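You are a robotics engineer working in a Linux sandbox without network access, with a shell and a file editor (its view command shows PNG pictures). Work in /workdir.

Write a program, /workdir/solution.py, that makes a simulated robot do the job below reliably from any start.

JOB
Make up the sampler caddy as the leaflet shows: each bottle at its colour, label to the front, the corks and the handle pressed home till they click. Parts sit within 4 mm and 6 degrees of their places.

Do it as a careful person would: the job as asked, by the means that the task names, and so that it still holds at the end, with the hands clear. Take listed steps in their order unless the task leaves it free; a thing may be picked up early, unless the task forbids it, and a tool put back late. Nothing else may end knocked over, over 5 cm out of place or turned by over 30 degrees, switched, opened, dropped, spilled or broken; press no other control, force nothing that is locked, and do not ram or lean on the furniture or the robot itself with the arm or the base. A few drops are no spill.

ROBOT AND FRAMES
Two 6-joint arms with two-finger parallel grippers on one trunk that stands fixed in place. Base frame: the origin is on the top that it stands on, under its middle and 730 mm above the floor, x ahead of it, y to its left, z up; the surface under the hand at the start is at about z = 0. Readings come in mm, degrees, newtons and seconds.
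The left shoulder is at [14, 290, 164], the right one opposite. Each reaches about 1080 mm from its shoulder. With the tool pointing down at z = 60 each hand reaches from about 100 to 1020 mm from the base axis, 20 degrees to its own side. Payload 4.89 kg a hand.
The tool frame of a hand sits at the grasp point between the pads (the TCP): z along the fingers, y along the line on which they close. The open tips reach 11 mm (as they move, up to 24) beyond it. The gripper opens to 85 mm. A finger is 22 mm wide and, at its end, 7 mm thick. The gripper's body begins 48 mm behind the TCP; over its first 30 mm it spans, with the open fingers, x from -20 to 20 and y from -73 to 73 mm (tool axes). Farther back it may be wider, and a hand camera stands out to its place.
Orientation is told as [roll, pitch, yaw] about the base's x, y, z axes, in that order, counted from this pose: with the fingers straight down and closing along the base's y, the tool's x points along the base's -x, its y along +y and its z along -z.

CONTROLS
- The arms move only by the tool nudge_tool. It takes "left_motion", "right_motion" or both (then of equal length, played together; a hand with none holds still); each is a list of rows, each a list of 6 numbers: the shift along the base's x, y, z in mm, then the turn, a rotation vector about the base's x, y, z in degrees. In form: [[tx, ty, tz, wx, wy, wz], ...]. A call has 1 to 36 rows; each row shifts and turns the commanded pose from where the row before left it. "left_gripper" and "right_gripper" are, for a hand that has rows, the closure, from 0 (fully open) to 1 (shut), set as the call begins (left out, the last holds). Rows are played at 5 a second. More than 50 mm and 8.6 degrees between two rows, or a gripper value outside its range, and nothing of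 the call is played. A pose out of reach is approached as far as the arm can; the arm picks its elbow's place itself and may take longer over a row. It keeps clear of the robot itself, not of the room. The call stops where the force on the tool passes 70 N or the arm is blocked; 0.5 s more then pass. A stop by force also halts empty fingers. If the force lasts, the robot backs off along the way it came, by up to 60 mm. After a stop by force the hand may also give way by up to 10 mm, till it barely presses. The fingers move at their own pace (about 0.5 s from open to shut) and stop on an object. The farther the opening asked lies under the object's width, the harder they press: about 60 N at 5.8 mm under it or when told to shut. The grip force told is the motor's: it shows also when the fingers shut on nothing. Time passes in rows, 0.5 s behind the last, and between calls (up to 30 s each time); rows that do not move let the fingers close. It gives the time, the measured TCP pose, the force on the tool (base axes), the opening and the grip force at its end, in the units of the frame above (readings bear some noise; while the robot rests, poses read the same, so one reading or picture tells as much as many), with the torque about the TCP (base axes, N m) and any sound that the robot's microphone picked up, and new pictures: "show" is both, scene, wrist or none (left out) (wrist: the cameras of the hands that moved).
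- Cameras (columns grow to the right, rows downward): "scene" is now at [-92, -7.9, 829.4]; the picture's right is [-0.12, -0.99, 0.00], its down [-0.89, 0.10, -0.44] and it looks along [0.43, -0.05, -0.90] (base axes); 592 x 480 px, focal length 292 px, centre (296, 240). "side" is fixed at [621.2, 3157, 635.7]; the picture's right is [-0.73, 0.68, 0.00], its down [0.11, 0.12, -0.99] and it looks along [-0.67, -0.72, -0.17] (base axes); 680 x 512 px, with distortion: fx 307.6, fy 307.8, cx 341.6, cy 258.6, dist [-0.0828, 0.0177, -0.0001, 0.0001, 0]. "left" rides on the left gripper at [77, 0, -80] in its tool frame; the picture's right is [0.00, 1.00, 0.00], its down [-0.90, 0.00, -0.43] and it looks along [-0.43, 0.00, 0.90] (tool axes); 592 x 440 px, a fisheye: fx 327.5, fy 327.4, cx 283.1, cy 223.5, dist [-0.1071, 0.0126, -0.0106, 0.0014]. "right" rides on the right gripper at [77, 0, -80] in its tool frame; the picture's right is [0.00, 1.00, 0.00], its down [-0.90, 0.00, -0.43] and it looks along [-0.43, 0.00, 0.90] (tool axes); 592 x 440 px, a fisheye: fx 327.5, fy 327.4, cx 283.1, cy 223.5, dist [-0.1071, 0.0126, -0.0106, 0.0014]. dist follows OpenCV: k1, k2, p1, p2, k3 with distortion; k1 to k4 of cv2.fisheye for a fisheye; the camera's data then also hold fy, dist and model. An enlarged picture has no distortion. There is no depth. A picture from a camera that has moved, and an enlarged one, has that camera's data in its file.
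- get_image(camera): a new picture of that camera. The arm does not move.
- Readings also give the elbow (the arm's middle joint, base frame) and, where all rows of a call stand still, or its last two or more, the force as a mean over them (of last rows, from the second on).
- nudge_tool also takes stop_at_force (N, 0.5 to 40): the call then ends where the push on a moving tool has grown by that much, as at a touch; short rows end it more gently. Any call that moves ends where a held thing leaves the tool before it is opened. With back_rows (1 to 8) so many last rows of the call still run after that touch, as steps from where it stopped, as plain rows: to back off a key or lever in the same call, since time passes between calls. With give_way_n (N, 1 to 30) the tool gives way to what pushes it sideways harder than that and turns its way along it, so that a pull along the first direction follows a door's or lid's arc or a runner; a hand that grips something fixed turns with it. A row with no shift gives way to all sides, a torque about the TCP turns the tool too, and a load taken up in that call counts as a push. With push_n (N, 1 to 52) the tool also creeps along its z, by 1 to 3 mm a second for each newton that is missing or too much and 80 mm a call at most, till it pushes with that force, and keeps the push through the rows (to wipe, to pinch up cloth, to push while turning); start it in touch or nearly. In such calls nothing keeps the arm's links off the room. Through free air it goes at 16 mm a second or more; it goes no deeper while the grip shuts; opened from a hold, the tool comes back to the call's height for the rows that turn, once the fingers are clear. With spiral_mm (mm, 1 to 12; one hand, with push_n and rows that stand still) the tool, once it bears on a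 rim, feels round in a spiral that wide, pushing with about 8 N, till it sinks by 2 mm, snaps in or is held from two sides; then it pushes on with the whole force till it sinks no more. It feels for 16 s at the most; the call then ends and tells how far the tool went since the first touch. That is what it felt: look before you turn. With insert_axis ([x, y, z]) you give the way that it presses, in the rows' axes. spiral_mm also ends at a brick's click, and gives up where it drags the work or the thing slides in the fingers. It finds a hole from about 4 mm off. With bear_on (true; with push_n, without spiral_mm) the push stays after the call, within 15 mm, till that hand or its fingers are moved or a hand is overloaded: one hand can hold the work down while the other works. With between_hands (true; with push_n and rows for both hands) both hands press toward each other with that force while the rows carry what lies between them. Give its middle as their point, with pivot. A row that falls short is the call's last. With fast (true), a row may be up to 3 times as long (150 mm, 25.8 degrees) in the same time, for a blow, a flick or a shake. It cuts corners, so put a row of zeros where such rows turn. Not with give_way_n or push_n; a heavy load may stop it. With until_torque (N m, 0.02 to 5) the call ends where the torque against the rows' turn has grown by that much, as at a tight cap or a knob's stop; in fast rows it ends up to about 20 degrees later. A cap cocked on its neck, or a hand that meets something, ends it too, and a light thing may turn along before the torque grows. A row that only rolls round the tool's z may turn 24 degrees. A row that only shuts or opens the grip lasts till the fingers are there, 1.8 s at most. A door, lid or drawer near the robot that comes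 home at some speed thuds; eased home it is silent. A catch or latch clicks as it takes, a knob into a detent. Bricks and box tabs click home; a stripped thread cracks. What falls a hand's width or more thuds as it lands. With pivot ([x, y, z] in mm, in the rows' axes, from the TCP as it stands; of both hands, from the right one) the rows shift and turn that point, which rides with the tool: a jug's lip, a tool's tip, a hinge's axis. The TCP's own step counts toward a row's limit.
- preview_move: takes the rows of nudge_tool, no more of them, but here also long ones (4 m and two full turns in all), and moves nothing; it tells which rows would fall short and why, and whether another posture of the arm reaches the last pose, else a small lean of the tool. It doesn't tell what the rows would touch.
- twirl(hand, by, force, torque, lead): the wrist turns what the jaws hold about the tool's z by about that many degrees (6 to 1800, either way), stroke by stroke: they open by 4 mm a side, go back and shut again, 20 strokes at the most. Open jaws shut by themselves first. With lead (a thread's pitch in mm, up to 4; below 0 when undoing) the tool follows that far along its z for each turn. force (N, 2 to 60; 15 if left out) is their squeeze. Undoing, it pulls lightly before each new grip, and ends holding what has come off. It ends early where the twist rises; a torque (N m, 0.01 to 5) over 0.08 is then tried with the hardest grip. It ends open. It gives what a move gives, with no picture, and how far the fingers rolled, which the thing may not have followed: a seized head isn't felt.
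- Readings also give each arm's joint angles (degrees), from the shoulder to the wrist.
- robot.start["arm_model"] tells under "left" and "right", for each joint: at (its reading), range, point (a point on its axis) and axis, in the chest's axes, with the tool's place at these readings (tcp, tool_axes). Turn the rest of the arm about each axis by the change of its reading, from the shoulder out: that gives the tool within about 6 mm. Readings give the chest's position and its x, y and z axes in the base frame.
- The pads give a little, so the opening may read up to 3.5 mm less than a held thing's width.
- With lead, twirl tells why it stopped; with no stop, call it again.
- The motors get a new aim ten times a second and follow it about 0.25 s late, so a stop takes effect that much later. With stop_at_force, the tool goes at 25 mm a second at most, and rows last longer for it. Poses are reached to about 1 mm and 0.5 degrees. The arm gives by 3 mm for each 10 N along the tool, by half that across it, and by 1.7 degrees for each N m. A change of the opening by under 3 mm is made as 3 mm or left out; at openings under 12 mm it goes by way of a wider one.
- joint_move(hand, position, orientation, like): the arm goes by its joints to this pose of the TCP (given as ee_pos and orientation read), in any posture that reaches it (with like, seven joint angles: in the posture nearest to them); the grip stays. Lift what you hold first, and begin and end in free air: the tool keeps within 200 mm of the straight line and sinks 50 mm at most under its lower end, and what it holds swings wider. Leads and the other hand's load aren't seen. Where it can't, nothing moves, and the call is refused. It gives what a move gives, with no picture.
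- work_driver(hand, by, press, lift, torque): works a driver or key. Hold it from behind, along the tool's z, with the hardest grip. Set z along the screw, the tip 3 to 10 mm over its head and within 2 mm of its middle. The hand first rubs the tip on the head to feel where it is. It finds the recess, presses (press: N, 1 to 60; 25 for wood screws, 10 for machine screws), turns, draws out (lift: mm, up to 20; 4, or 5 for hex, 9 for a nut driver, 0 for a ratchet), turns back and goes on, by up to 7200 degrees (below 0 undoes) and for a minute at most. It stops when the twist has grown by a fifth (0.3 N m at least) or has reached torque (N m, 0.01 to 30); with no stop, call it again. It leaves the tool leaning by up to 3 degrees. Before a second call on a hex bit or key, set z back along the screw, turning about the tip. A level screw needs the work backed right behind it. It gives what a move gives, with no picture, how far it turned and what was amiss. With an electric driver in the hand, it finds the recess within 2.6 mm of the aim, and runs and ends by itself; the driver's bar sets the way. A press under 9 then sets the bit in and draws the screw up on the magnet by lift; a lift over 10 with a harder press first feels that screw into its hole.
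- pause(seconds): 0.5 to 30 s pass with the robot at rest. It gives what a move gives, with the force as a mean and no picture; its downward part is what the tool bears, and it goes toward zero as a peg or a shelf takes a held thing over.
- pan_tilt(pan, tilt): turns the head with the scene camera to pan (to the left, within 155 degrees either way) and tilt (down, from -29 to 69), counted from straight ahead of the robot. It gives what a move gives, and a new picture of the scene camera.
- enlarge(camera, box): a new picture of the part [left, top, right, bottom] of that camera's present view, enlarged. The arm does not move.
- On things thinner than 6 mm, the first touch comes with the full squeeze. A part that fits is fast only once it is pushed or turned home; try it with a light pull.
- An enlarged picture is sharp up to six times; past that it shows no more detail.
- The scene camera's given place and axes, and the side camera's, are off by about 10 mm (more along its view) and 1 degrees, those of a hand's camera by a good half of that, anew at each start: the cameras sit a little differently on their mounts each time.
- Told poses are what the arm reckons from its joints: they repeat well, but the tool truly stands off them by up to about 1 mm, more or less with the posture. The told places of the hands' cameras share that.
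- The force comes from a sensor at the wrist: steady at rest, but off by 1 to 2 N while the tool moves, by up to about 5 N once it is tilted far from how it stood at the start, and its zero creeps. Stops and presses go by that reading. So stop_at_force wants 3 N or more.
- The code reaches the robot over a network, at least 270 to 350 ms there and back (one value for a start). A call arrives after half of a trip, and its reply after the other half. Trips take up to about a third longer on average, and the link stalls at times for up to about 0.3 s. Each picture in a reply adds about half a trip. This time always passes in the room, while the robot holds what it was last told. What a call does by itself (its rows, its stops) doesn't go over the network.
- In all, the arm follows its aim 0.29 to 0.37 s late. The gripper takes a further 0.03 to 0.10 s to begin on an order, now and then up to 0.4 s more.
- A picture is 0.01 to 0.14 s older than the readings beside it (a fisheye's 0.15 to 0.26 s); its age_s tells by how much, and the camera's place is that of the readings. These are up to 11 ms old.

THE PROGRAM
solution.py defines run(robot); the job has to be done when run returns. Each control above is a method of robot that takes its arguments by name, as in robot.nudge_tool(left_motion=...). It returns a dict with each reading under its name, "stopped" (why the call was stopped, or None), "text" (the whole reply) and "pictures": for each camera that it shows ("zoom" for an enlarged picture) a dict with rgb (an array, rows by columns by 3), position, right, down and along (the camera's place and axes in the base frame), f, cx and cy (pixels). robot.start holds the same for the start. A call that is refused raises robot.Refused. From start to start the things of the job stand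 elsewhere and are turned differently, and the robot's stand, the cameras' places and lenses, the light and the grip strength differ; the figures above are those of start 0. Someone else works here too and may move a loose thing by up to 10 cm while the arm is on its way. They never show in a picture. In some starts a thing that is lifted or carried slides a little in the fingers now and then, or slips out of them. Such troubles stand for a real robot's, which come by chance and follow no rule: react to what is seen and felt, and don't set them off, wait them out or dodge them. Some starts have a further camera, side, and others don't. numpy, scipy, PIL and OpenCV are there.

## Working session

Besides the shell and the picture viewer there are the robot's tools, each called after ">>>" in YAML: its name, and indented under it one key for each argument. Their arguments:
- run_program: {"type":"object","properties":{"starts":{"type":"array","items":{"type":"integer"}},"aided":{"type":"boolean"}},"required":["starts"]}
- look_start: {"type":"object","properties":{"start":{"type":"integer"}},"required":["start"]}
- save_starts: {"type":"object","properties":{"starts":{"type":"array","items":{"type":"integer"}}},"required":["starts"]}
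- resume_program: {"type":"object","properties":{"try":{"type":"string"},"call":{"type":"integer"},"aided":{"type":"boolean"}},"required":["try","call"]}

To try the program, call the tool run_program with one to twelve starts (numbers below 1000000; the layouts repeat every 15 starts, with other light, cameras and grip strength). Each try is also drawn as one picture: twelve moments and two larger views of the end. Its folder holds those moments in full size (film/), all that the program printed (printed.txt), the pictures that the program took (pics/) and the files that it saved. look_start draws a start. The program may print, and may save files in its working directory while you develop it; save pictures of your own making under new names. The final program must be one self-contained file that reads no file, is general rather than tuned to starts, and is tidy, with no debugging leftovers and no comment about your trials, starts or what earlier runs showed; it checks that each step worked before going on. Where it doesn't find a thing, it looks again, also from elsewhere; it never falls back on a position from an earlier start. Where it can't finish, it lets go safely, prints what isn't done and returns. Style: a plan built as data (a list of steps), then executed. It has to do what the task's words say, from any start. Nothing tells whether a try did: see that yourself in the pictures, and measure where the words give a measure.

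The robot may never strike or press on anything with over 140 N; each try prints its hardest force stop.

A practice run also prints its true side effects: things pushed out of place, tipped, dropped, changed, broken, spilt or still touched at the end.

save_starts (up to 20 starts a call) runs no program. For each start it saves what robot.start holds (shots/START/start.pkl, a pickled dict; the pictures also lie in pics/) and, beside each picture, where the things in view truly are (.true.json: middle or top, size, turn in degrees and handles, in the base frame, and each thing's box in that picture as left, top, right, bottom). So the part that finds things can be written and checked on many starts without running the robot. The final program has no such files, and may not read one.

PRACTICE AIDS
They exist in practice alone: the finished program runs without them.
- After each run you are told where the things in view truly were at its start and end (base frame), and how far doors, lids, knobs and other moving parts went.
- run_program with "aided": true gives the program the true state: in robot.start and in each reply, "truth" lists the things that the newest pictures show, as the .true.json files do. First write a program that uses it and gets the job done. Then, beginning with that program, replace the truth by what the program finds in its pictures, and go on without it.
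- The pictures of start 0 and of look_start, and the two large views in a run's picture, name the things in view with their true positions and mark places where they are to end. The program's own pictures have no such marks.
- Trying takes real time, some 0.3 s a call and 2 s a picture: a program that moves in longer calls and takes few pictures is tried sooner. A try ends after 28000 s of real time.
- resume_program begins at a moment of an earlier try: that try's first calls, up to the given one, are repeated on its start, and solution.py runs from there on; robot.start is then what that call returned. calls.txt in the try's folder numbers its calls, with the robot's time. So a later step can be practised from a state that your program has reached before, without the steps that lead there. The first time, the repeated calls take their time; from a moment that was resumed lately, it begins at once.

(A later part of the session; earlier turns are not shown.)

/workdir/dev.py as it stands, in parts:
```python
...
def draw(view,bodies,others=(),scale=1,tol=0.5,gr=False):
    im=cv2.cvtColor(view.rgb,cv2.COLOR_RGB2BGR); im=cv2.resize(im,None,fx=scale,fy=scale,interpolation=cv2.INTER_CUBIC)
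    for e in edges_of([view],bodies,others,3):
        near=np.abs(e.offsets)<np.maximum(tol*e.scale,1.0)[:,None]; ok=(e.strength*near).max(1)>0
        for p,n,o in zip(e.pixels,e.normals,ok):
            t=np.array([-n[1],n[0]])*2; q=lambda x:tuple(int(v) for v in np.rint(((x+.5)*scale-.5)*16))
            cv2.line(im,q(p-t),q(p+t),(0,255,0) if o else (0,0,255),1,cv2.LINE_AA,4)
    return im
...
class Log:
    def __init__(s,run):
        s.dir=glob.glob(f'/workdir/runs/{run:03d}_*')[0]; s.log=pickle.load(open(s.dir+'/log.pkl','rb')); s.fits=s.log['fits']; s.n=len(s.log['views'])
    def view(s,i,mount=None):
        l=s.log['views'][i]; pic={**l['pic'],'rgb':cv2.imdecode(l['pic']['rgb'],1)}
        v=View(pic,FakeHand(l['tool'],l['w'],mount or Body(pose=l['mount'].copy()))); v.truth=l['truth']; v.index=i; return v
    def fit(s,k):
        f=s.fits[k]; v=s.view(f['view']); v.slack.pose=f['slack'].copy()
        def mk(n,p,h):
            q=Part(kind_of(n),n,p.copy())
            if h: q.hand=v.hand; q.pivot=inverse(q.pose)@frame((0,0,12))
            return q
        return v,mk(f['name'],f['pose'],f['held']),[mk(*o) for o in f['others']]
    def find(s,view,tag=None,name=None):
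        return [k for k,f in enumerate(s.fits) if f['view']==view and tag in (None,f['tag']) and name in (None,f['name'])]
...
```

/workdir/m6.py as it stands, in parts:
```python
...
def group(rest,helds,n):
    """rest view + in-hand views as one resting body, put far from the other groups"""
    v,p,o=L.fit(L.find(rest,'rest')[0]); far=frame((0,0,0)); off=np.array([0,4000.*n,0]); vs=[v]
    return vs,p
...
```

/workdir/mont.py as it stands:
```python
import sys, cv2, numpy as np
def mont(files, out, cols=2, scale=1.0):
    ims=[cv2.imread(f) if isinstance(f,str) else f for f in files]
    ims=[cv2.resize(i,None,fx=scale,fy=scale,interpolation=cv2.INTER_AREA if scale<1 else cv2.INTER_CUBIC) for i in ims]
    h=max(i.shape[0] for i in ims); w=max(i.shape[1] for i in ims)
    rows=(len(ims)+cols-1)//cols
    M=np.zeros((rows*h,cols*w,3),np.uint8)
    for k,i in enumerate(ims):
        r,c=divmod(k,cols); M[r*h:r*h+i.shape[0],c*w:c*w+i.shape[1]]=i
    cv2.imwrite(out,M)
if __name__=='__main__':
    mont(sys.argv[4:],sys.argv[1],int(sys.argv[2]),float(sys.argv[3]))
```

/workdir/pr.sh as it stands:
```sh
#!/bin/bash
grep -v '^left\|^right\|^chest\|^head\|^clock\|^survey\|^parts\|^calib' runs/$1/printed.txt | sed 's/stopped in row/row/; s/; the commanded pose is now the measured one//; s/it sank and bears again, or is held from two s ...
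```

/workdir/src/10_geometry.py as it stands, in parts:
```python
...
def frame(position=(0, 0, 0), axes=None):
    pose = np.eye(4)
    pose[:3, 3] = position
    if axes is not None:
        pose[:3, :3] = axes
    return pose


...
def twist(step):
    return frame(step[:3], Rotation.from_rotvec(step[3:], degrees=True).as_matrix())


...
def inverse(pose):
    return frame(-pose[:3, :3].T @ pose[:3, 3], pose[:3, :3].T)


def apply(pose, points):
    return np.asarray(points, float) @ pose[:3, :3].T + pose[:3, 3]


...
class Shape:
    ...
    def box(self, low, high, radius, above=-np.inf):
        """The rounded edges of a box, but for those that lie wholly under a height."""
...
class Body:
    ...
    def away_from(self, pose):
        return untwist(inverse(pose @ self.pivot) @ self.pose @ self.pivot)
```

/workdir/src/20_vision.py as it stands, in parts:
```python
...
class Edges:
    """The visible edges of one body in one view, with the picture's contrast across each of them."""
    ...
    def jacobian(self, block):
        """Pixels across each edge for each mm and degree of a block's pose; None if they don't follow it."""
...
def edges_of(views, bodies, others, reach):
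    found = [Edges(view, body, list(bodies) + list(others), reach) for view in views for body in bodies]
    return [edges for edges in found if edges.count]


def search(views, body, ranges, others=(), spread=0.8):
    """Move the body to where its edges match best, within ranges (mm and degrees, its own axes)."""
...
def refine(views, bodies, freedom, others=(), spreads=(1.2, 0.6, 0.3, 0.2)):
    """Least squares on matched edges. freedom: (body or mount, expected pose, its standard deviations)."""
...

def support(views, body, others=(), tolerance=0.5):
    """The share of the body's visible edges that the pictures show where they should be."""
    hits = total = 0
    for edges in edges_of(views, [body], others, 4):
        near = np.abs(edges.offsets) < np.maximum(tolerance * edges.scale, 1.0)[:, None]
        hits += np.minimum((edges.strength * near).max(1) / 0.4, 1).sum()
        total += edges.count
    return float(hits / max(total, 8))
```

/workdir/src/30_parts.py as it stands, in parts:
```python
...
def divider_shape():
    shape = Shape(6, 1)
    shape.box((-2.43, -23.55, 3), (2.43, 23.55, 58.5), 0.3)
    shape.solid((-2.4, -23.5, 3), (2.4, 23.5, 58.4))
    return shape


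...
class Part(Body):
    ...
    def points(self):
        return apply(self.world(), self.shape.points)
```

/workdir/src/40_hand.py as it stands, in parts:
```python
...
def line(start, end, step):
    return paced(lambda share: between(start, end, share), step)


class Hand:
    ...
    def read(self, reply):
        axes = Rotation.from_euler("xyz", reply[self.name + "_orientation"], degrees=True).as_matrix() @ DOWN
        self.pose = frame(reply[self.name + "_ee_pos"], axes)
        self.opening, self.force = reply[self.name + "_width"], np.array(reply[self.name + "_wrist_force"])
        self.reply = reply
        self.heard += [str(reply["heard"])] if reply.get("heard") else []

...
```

View /workdir/runs/011_start2/film.png

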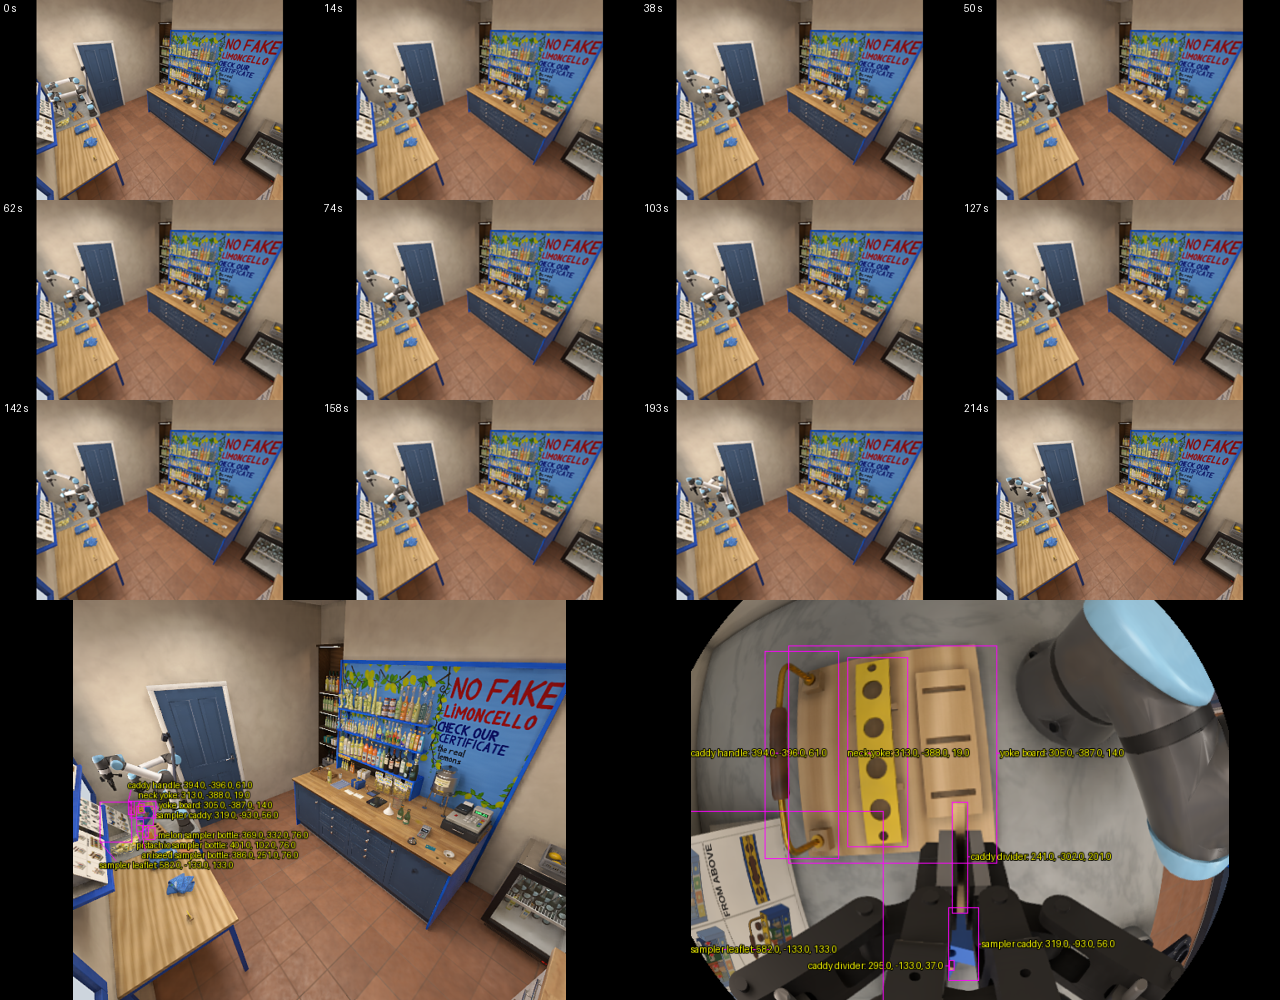

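```bash
cd /workdir && python3 - <<'E'
import re
s=open('dev.py').read()
s=s.replace("""s.dir=glob.glob(f'/workdir/runs/{run:03d}_*')[0];""","""s.dir=glob.glob(f'/workdir/runs/{run:03d}_*')[0] if isinstance(run,int) else f'/workdir/runs/{run}';""")
s=s.replace("if h: q.hand=v.hand;","if h: q.sunk=0; q.hand=v.hand;")
open('dev.py','w').write(s)
E
cat > m8.py <<'E'
from dev import *
import re
def firsts(run,name):
    l=Log(run); out=[]; txt=open(l.dir+'/printed.txt').read()
    for k,f in enumerate(l.fits):
        if f['tag']=='held' and name in f['name'] and l.fits[k-1]['tag']=='rest' and l.fits[k-1]['name']==f['name']:
            m=re.search(r'v%d held .*? moved \[(.*?)\]'%f['view'],txt); mv=np.array(m.group(1).split(),float)
            v,p,o=l.fit(k)
            p.pose=p.pose@p.pivot@inverse(twist(mv))@inverse(p.pivot); p.pivot=inverse(p.pose)@frame((0,0,12))
            out.append((l,k,p.pose.copy(),p.pivot.copy()))
    return out
if __name__=='__main__':
  for run in ['011_start2','011_start5','011_start6','011_start7','011_start12']:
    for l,k,pose,piv in firsts(run,'divider'):
        for kk in (k,k+2):
            if kk>=len(l.fits): continue
            v,p,o=l.fit(kk); p.pose,p.pivot=pose.copy(),piv
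            refine([v],[p],[(p,pose,[.01,.7,.01,1.2,.01,1.2])],o)
            e=Edges(v,p,[p]+o,3); short=np.abs(p.shape.spans[e.index,0])>0.01
            res={}
            for i in np.flatnonzero(short):
                J=e.jacobian(p)[i]; key=('top' if e.points[i,2]>30 else 'bot')+('N' if apply(p.pose,e.points[i])[0]>0 else 'F')
                pk=np.flatnonzero(e.strength[i]>0.25)
                res.setdefault(key,[]).append([(round(float(e.offsets[i,j]/J[2]*abs(J[2])/e.scale[i]),2),round(float(e.strength[i,j]),1)) for j in pk])
            print(run[4:],v.index,'%.2f'%support([v],p,o),p.away_from(pose)[[1,3,5]],'px/mm %.1f'%np.median(e.scale),{a:b[len(b)//2] for a,b in res.items()})
E
python3 m8.py
```

```text
start2 11 0.71 [ 0.01 -0.03 -0.22] px/mm 3.0 {'botN': [(3.17, 0.9), (0.79, 0.8)], 'topN': [(0.55, 0.6), (-1.41, 0.4)], 'topF': [(0.24, 0.5), (-1.13, 0.9), (-2.38, 0.9)]}
start2 12 0.87 [0.11 0.13 0.38] px/mm 5.6 {'botN': [(2.62, 0.3), (0.79, 0.9), (-3.14, 0.3)], 'topN': [(2.23, 0.3), (0.65, 0.6), (-0.61, 0.5), (-2.02, 0.3)], 'topF': [(1.59, 0.3), (0.28, 0.6), (-1.54, 0.3), (-2.0, 0.3), (-2.42, 0.3)]}
start2 17 0.89 [ 0.02 -0.17 -0.36] px/mm 3.2 {'topF': [(-1.93, 0.8), (0.35, 0.9), (2.46, 0.3)], 'botN': [(1.01, 0.8), (2.85, 0.9)], 'topN': [(-0.24, 0.5), (0.83, 0.7)]}
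start2 18 0.88 [0.16 0.09 0.16] px/mm 6.0 {'topF': [(-2.37, 0.3), (-0.68, 0.3), (0.41, 0.7)], 'botN': [(0.93, 0.9), (2.0, 0.3), (2.65, 0.3)], 'topN': [(-1.97, 0.3), (-0.93, 0.3), (-0.19, 0.3), (0.82, 0.6), (2.17, 0.3)]}
start5 11 0.94 [ 0.74  0.03 -0.66] px/mm 3.0 {'botN': [(1.56, 0.9)], 'topN': [(0.49, 0.8), (-0.87, 0.6)], 'topF': [(0.16, 0.6)]}
start5 12 0.82 [0.36 0.28 0.42] px/mm 6.0 {'botN': [(3.48, 0.3), (0.72, 0.9)], 'topN': [(0.58, 0.8), (-0.65, 0.6)], 'topF': [(0.15, 0.8)]}
start5 15 1.00 [0.16 0.12 0.39] px/mm 3.2 {'topF': [(-2.19, 0.4), (-0.24, 0.8), (2.5, 0.3)], 'botN': [(0.43, 0.9), (2.49, 0.9)], 'topN': [(-1.43, 0.7), (-0.07, 0.8)]}
start5 16 0.97 [0.28 0.31 0.38] px/mm 6.0 {'topF': [(-0.26, 0.9), (1.53, 0.3)], 'botN': [(0.49, 0.9), (1.84, 0.4)], 'topN': [(-1.26, 0.7), (-0.06, 0.7)]}
start5 19 1.00 [ 0.32 -0.06  0.13] px/mm 3.0 {'topF': [(-0.35, 0.8)], 'botN': [(0.36, 0.9), (3.01, 0.9)], 'topN': [(-1.39, 0.6), (-0.02, 0.7)]}
start5 20 0.97 [0.25 0.25 0.44] px/mm 6.0 {'topF': [(-2.31, 0.5), (-1.63, 0.4), (-0.91, 0.5), (-0.16, 0.8)], 'botN': [(0.41, 0.9), (2.0, 0.3), (3.29, 0.3)], 'topN': [(-1.27, 0.6), (-0.04, 0.7)]}
start6 11 0.86 [-0.42 -0.18  0.36] px/mm 3.2 {'botN': [(2.33, 0.5), (0.64, 0.9)], 'topN': [(0.38, 0.8), (-1.1, 0.5)], 'topF': [(0.11, 0.7), (-0.63, 0.6)]}
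start6 12 0.97 [-0.36 -0.2   0.27] px/mm 6.4 {'botN': [(3.69, 0.3), (3.18, 0.3), (2.7, 0.3), (2.16, 0.4), (0.53, 0.9), (-0.53, 0.3)], 'topN': [(0.43, 0.8), (-1.08, 0.5), (-2.27, 0.3)], 'topF': [(2.21, 0.3), (0.06, 0.8), (-0.52, 0.3), (-1.36, 0.5)]}
start6 15 0.89 [-0.35  0.19  0.2 ] px/mm 3.4 {'botN': [(3.28, 0.3), (0.79, 0.9)], 'topN': [(0.55, 0.8), (-0.54, 0.3), (-1.43, 0.4)], 'topF': [(0.15, 0.9), (-2.74, 0.9)]}
start6 16 0.88 [-0.36 -0.03  0.25] px/mm 6.4 {'botN': [(3.19, 0.4), (0.71, 0.9), (-2.06, 0.3)], 'topN': [(1.95, 0.3), (1.59, 0.3), (0.61, 0.8), (-0.25, 0.3), (-0.72, 0.3), (-1.04, 0.4), (-2.32, 0.3)], 'topF': [(2.36, 0.3), (1.75, 0.3), (1.24, 0.3), (0.13, 0.9), (-2.41, 0.8), (-2.74, 0.8)]}
start6 19 0.86 [-0.23  0.01 -0.13] px/mm 3.1 {'botN': [(3.39, 0.4), (0.72, 0.9)], 'topN': [(1.29, 0.3), (0.48, 0.8), (-1.18, 0.4)], 'topF': [(0.04, 0.5), (-1.31, 0.3), (-1.98, 0.3)]}
start6 20 0.92 [-0.33 -0.08  0.25] px/mm 6.5 {'botN': [(3.48, 0.4), (1.48, 0.3), (0.63, 0.9)], 'topN': [(2.41, 0.3), (0.49, 0.8), (-0.67, 0.4)], 'topF': [(1.38, 0.3), (0.05, 0.9), (-1.05, 0.5), (-1.53, 0.9), (-2.79, 0.3)]}
start7 11 0.92 [0.11 0.06 0.07] px/mm 3.1 {'topF': [(-1.61, 0.3), (-0.26, 0.7)], 'botN': [(0.83, 0.9), (3.17, 0.7)], 'topN': [(-2.36, 0.3), (-1.05, 0.5), (0.27, 0.8)]}
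start7 12 0.92 [ 0.27 -0.26 -0.28] px/mm 6.3 {'topF': [(-0.26, 0.9), (0.88, 0.3), (1.35, 0.4), (2.1, 0.4), (2.55, 0.4)], 'botN': [(0.58, 0.9), (1.92, 0.3), (2.96, 0.3)], 'topN': [(-0.9, 0.6), (0.23, 0.8)]}
start7 15 0.92 [0.09 0.08 0.2 ] px/mm 3.3 {'topF': [(-2.29, 0.3), (-1.42, 0.4), (-0.51, 0.4), (0.42, 0.4), (2.01, 0.3), (2.68, 0.4)], 'botN': [(0.76, 1.0), (3.66, 0.9)], 'topN': [(-1.18, 0.6), (0.16, 0.8)]}
start7 16 0.95 [ 0.26 -0.2  -0.25] px/mm 6.2 {'topF': [(-2.49, 0.4), (-0.43, 0.9), (1.6, 0.3), (2.37, 0.3), (2.67, 0.3)], 'botN': [(-2.11, 0.3), (-1.27, 0.3), (0.51, 0.9), (1.94, 0.4), (3.17, 0.4)], 'topN': [(-1.96, 0.3), (-1.15, 0.5), (0.09, 0.8)]}
start12 11 0.98 [-0.02  0.11 -0.  ] px/mm 3.0 {'botN': [(3.14, 0.8), (1.45, 0.9), (0.49, 0.9)], 'topN': [(0.29, 0.8), (-1.18, 0.4)], 'topF': [(0.03, 0.8)]}
start12 12 0.90 [-0.07 -0.23  0.05] px/mm 6.0 {'botN': [(3.64, 0.3), (2.05, 0.3), (0.59, 0.9)], 'topN': [(0.34, 0.8), (-1.17, 0.5)], 'topF': [(0.12, 0.8)]}
start12 15 0.95 [-0.01 -0.15  0.07] px/mm 3.2 {'botN': [(2.22, 0.8), (0.79, 0.9)], 'topN': [(0.27, 0.8), (-1.05, 0.6)], 'topF': [(0.12, 0.8), (-1.33, 0.4)]}
start12 16 0.95 [-0.08 -0.37  0.15] px/mm 6.1 {'botN': [(2.5, 0.3), (2.07, 0.3), (0.52, 0.9), (-2.32, 0.3)], 'topN': [(0.32, 0.8), (-1.02, 0.5), (-1.58, 0.3)], 'topF': [(0.1, 0.8), (-1.1, 0.4)]}
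start12 19 0.95 [-0.04  0.08  0.01] px/mm 3.1 {'botN': [(1.03, 1.0)], 'topN': [(0.24, 0.8), (-1.02, 0.4), (-1.49, 0.4)], 'topF': [(0.07, 0.8)]}
start12 20 0.93 [-0.04 -0.19 -0.01] px/mm 6.1 {'botN': [(0.53, 0.9)], 'topN': [(0.32, 0.8), (-1.15, 0.5)], 'topF': [(0.14, 0.8)]}
```

```bash
cd /workdir && python3 - <<'E'
from dev import *
ims=[]
for r in ('011_start6','011_start5'):
    l=Log(r)
    for i in range(6): ims.append(cv2.cvtColor(l.view(i).rgb,cv2.COLOR_RGB2BGR))
mont(ims,'tmp/a.png',3,1)
E
```

```text
(no output)
```

View /workdir/tmp/a.png

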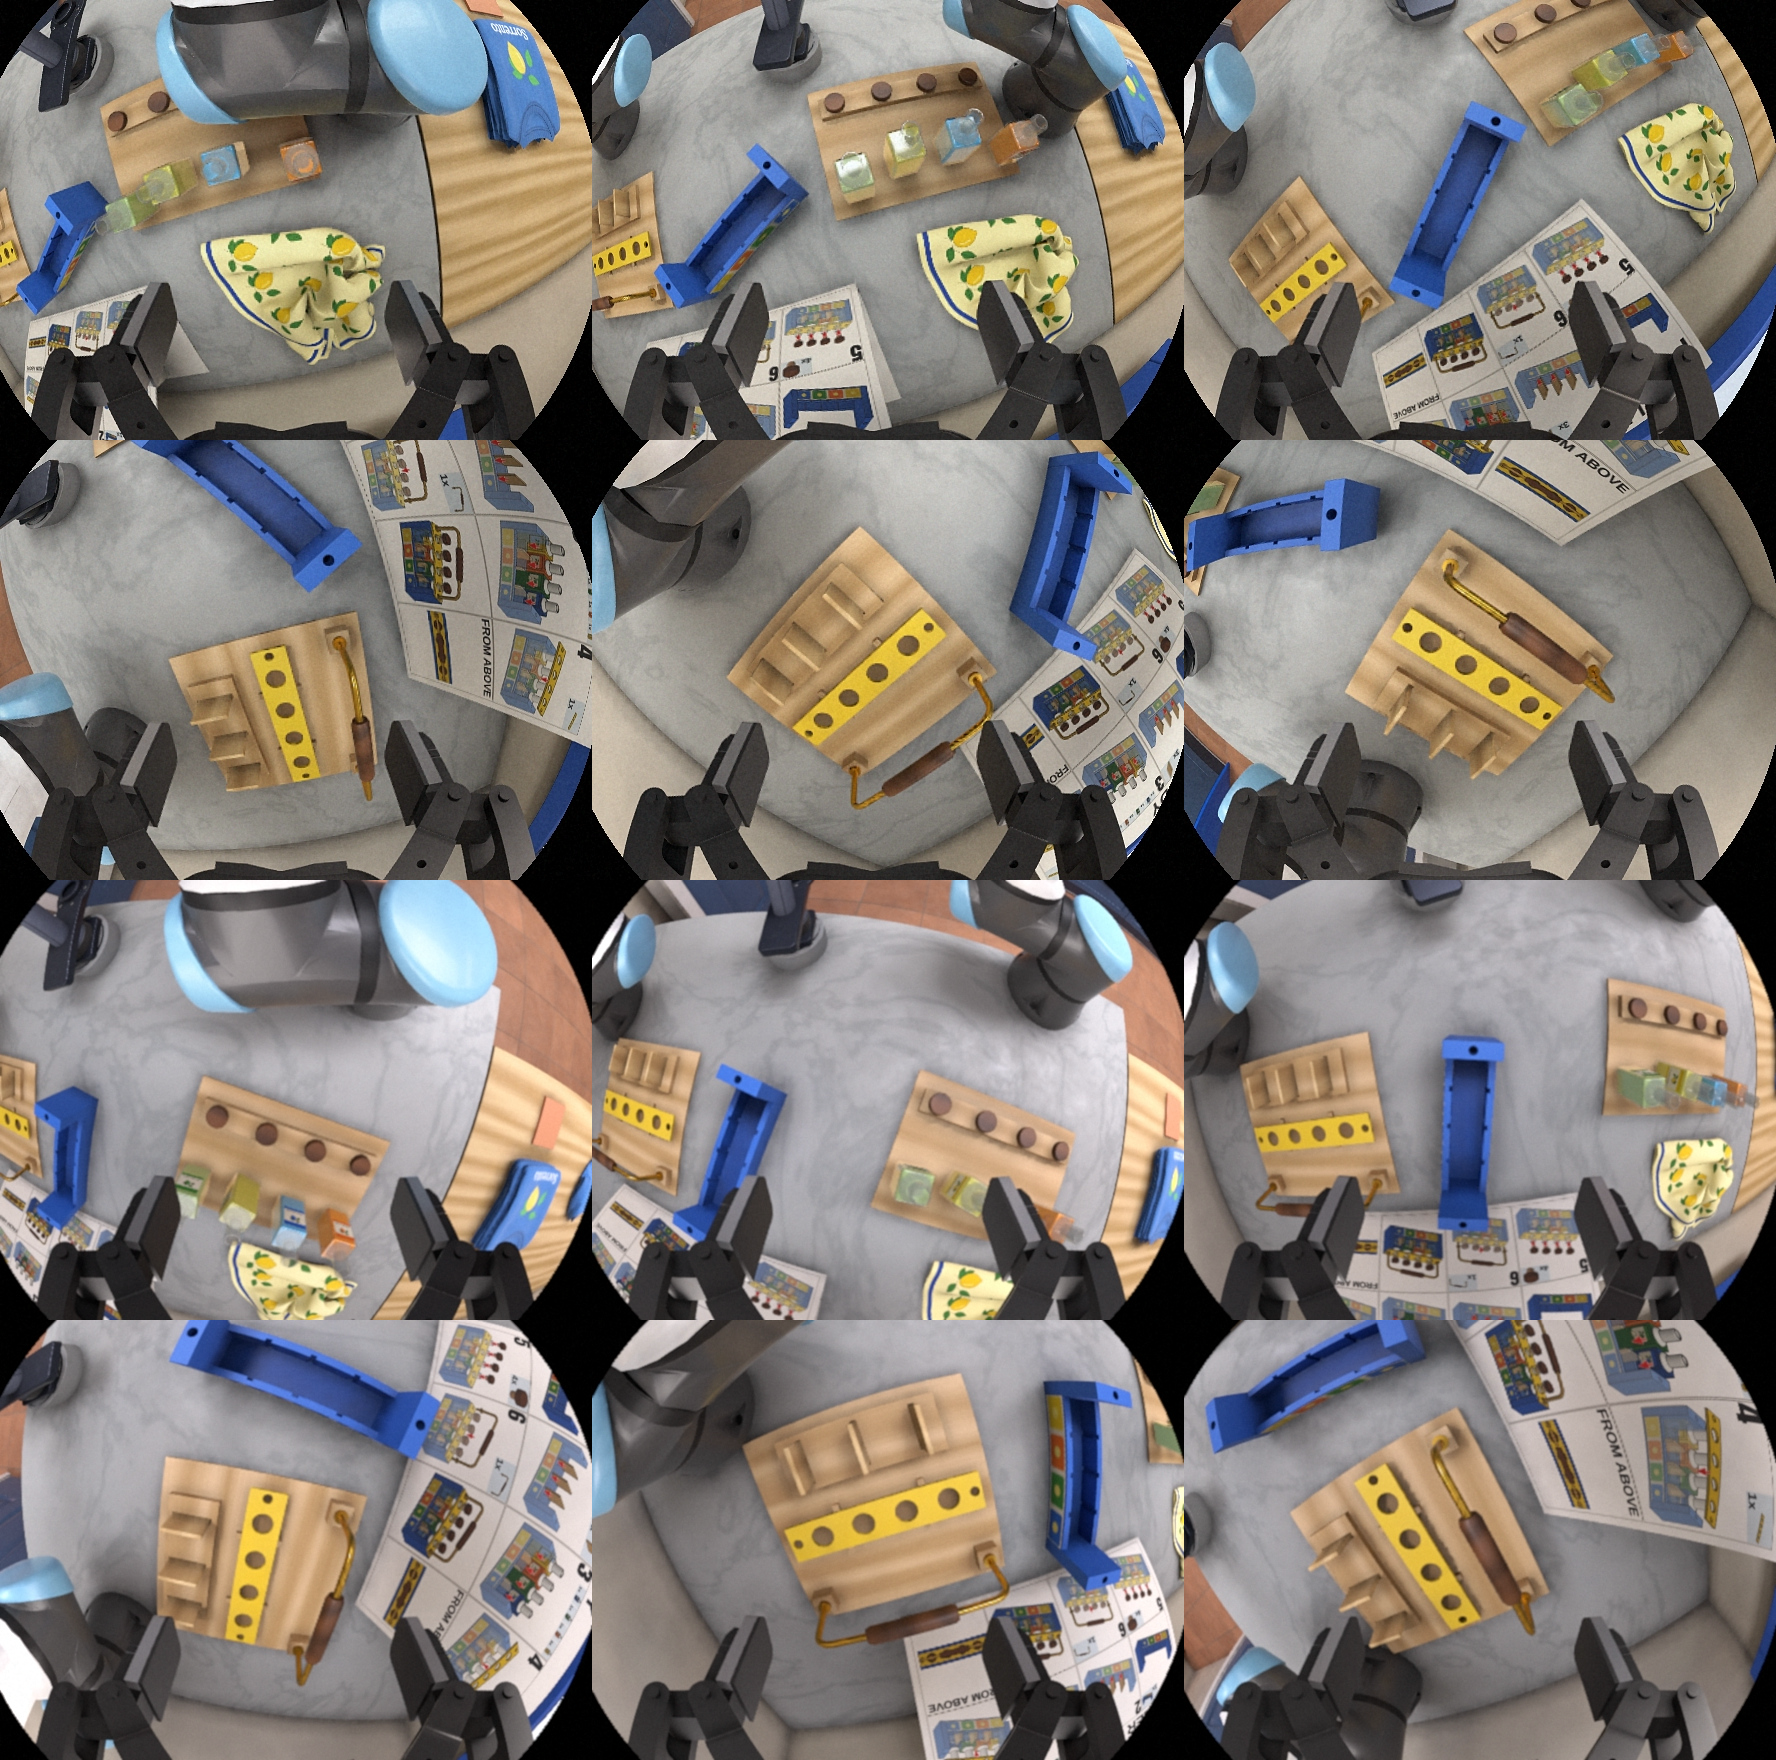

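```bash
cd /workdir && python3 - <<'E'
def sub(f,a,b):
    s=open(f).read(); assert s.count(a)==1,(f,a,s.count(a)); open(f,'w').write(s.replace(a,b))
V='src/20_vision.py'; P='src/30_parts.py'; H='src/40_hand.py'; J='src/60_job.py'
sub(P,"""    shape.box((-2.43, -23.55, 3), (2.43, 23.55, 58.5), 0.3)
""","""    shape.box((-2.43, -23.6, 1.5), (2.43, 23.6, 58.5), 0.3)
    for k in (-1, 1):
        shape.line((-2.2, k * 22.3, 58.5), (2.2, k * 22.3, 58.5), facing=(0, k, 0))
""")
s=open(V).read()
i=s.index('def support(')
s=s[:i]+'''def support(views, body, others=(), axes=(), tolerance=0.5):
    """The share of the body's visible edges that the pictures show where they should be.

    With axes (0 to 5: shifts, then turns), it is the least share among the edges that pin down each of them.
    """
    hits, weights = [np.zeros(1)], [np.full((1, len(axes) + 1), 1e-6)]
    for edges in edges_of(views, [body], others, 4):
        near = np.abs(edges.offsets) < np.maximum(tolerance * edges.scale, 1.0)[:, None]
        hits.append(np.minimum((edges.strength * near).max(1) / 0.4, 1))
        weights.append(np.c_[np.ones(edges.count), edges.jacobian(body)[:, list(axes)] ** 2])
    hits, weights = np.concatenate(hits), np.vstack(weights)
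    return float((hits @ weights / weights.sum(0)).min() * min(len(hits) / 8, 1))
'''
open(V,'w').write(s)
E
cat > m9.py <<'E'
from m8 import *
for run in ['011_start2','011_start5','011_start6','011_start7','011_start12']:
  for name in ('divider','bottle','yoke','cork','handle'):
    row_=[]
    for l,k,pose,piv in firsts(run,name):
        for kk in (k,k+2):
            if kk>=len(l.fits) or l.fits[kk]['tag']!='held': continue
            v,p,o=l.fit(kk); p.pose,p.pivot=pose.copy(),piv
            refine([v],[p],[(p,pose,[.3,.6,.3,1.,.3,2 if name=='bottle' else 1])],o)
            row_.append('%.2f/%.2f'%(support([v],p,o),support([v],p,o,(0,2,3,4))))
    print(run[4:],name,*row_)
E
python3 m9.py
```

```text
start2 divider 0.83/0.75 0.98/0.98 0.90/0.65 0.96/0.95
start2 bottle
start2 yoke
start2 cork
start2 handle
start5 divider 0.94/0.59 0.98/0.93 1.00/1.00 0.98/0.93 1.00/1.00 0.97/0.93
start5 bottle 0.85/0.83 0.85/0.82 0.81/0.70 0.77/0.69 0.81/0.74 0.78/0.67 0.83/0.78 0.81/0.81
start5 yoke 0.95/0.95 0.95/0.95
start5 cork 0.90/0.89 0.97/0.97 0.87/0.83 1.00/0.99 0.79/0.79 0.78/0.71 0.72/0.70 0.72/0.69
start5 handle
start6 divider 0.92/0.88 1.00/1.00 0.97/0.78 0.99/0.97 0.86/0.86 0.99/0.97
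start6 bottle 0.82/0.77 0.88/0.80 0.69/0.65 0.74/0.68 0.89/0.88 0.93/0.92 0.82/0.75 0.95/0.88
start6 yoke 0.96/0.95 0.95/0.95
start6 cork 0.82/0.82 0.99/0.98 0.86/0.83 0.99/0.98 0.89/0.87 0.93/0.91 1.00/1.00 1.00/1.00
start6 handle 0.73/0.48 0.80/0.65
start7 divider 1.00/1.00 0.98/0.93 1.00/1.00 1.00/0.99
start7 bottle
start7 yoke
start7 cork
start7 handle
start12 divider 0.98/0.81 0.98/0.93 1.00/1.00 0.98/0.93 1.00/1.00 0.97/0.93
start12 bottle 0.81/0.74 0.93/0.93 0.44/0.35 0.54/0.33 0.89/0.88 0.89/0.84 0.83/0.80 0.94/0.91
start12 yoke 0.92/0.76 0.93/0.82
start12 cork 0.83/0.71 0.98/0.96 0.86/0.74 0.98/0.96 0.93/0.87 0.99/0.98 0.66/0.51 0.70/0.55
start12 handle 0.89/0.78 0.92/0.87
```

```bash
cd /workdir && ./pr.sh 011_start12 | grep -A12 'choose melon' | cut -c1-150; ./pr.sh 011_start12 | grep 'held cork' ; python3 - <<'E'
from dev import *
l=Log('011_start12'); ims=[]
ks=[k for k,f in enumerate(l.fits) if f['tag']=='held' and 'melon' in f['name']]+[[k for k,f in enumerate(l.fits) if f['tag']=='held' and 'cork' in f['name']][-1]]
l6=Log('011_start6'); l5=Log('011_start5')
for L_,k in [(l,k) for k in ks]+[(l6,l6.find(63,'held')[0]),(l6,l6.find(64,'held')[0]),(l5,l5.find(57,'rest')[0])]:
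    v,p,o=L_.fit(k); ims.append(draw(v,[p],o))
mont(ims,'tmp/a.png',3,1)
E
```

```text
choose melon bottle 1.91 left (90, 25, 0) True
 [194] v26 rest melon bottle q=0.96 [287.78 433.71 8. ] vs truth [-0.22 0.71 -0.5 ] yaw 0.8 tilt 0
 grasp error [-0.16 -1.01 -0.13 0.01 0. -0.24] 20.9 48.6
 firm 0.44 slid 0.86 [-2.67 0.16 10.59 0.75 0.35 -2.56]
 [207] v27 held melon bottle q=0.86 [320.41 -10.31 161.28] moved [-2.67 0.16 10.59 0.75 0.35 -2.56] vs truth [-0.49 -0.89 5.78] yaw 3.0 tilt 1
 [207] v27 rest caddy q=0.96 [343.68 -10.38 -0.03] vs truth [ 0.68 0.62 -0.03] yaw -0.2 tilt 0
 firm 0.95 slid 0.97 [ 1.23 0.2 -1.13 -1.79 -0.04 2.58]
 [211] v28 held melon bottle q=0.97 [319.78 -6.17 79.94] moved [ 0.01 0.09 -0.03 -0.05 0.08 -0.13] vs truth [-0.85 -1.28 6.44] yaw 2.9 tilt 1
 [211] v28 rest caddy q=1.00 [343.71 -10.42 -0.02] vs truth [ 0.71 0.57 -0.02] yaw -0.2 tilt 0
 entry offset [ 0.78 -1.42 63.71 -0.31 -0.27 0.19]
 depth 59.2855592948863 [-1.3 0.6 -2.8]
 [237] left at [321. -0.9 160.7] off [-0.1 0.4 53.4 0.41 0.67 -0.14] f [ 1.6 -1.4 3.1] w 20.9 {'went': [-0.3, 0.0, -0.4]}
 SPIRAL 5.943716886025726 [ 1.6 -1.4 3.1]
 [370] v43 held cork q=0.83 [319.34 48.16 172.17] moved [ 0.05 -0.12 0.09 0.19 -0.04 0.03] vs truth [0.36 0.2 0.67] yaw 0.6 tilt 0
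 [373] v44 held cork q=0.99 [273.17 -2.99 157.57] moved [ 0.07 0.08 -0.08 -0.07 -0.05 -0.01] vs truth [ 0.17 -0.01 0.07] yaw 0.6 tilt 0
 [417] v47 held cork q=0.88 [365.56 40.28 172.74] moved [ 0.28 -0.16 0.19 0.09 0.12 -0. ] vs truth [ 0.61 -0.67 0.24] yaw -0.3 tilt 0
 [420] v48 held cork q=0.98 [320.43 -9.15 157.77] moved [ 0.12 0.05 -0.19 -0.22 0.1 -0.05] vs truth [ 0.5 -0.16 0.27] yaw -0.4 tilt 0
 [465] v51 held cork q=0.93 [401.25 -71.87 172.38] moved [ 0.09 -0.1 0.06 0.12 -0.03 0.01] vs truth [ 0.26 0.11 -0.12] yaw 0.3 tilt 0
 [468] v52 held cork q=0.99 [366.7 -13.41 157.48] moved [ 0.11 0.06 -0.07 -0. -0.08 -0. ] vs truth [ 0.7 -0.41 0.98] yaw -0.2 tilt 0
 [516] v55 held cork q=0.66 [460.38 31.45 172.53] moved [-0.04 -0.1 -0.06 0.25 -0.03 0.04] vs truth [ 0.33 -0.57 0.03] yaw 0.6 tilt 0
 [518] v57 held cork q=0.66 [460.28 32.24 172.74] moved [-0. -0.01 -0.03 0.08 -0.03 0.01] vs truth [ 0.19 -0.76 0.24] yaw 0.1 tilt 0
 [521] v58 held cork q=0.96 [414.16 -18.97 157.87] moved [ 0.22 0.1 -0.02 -0.22 -0.02 -0.03] vs truth [ 0.08 -0.02 0.37] yaw 0.6 tilt 0
```

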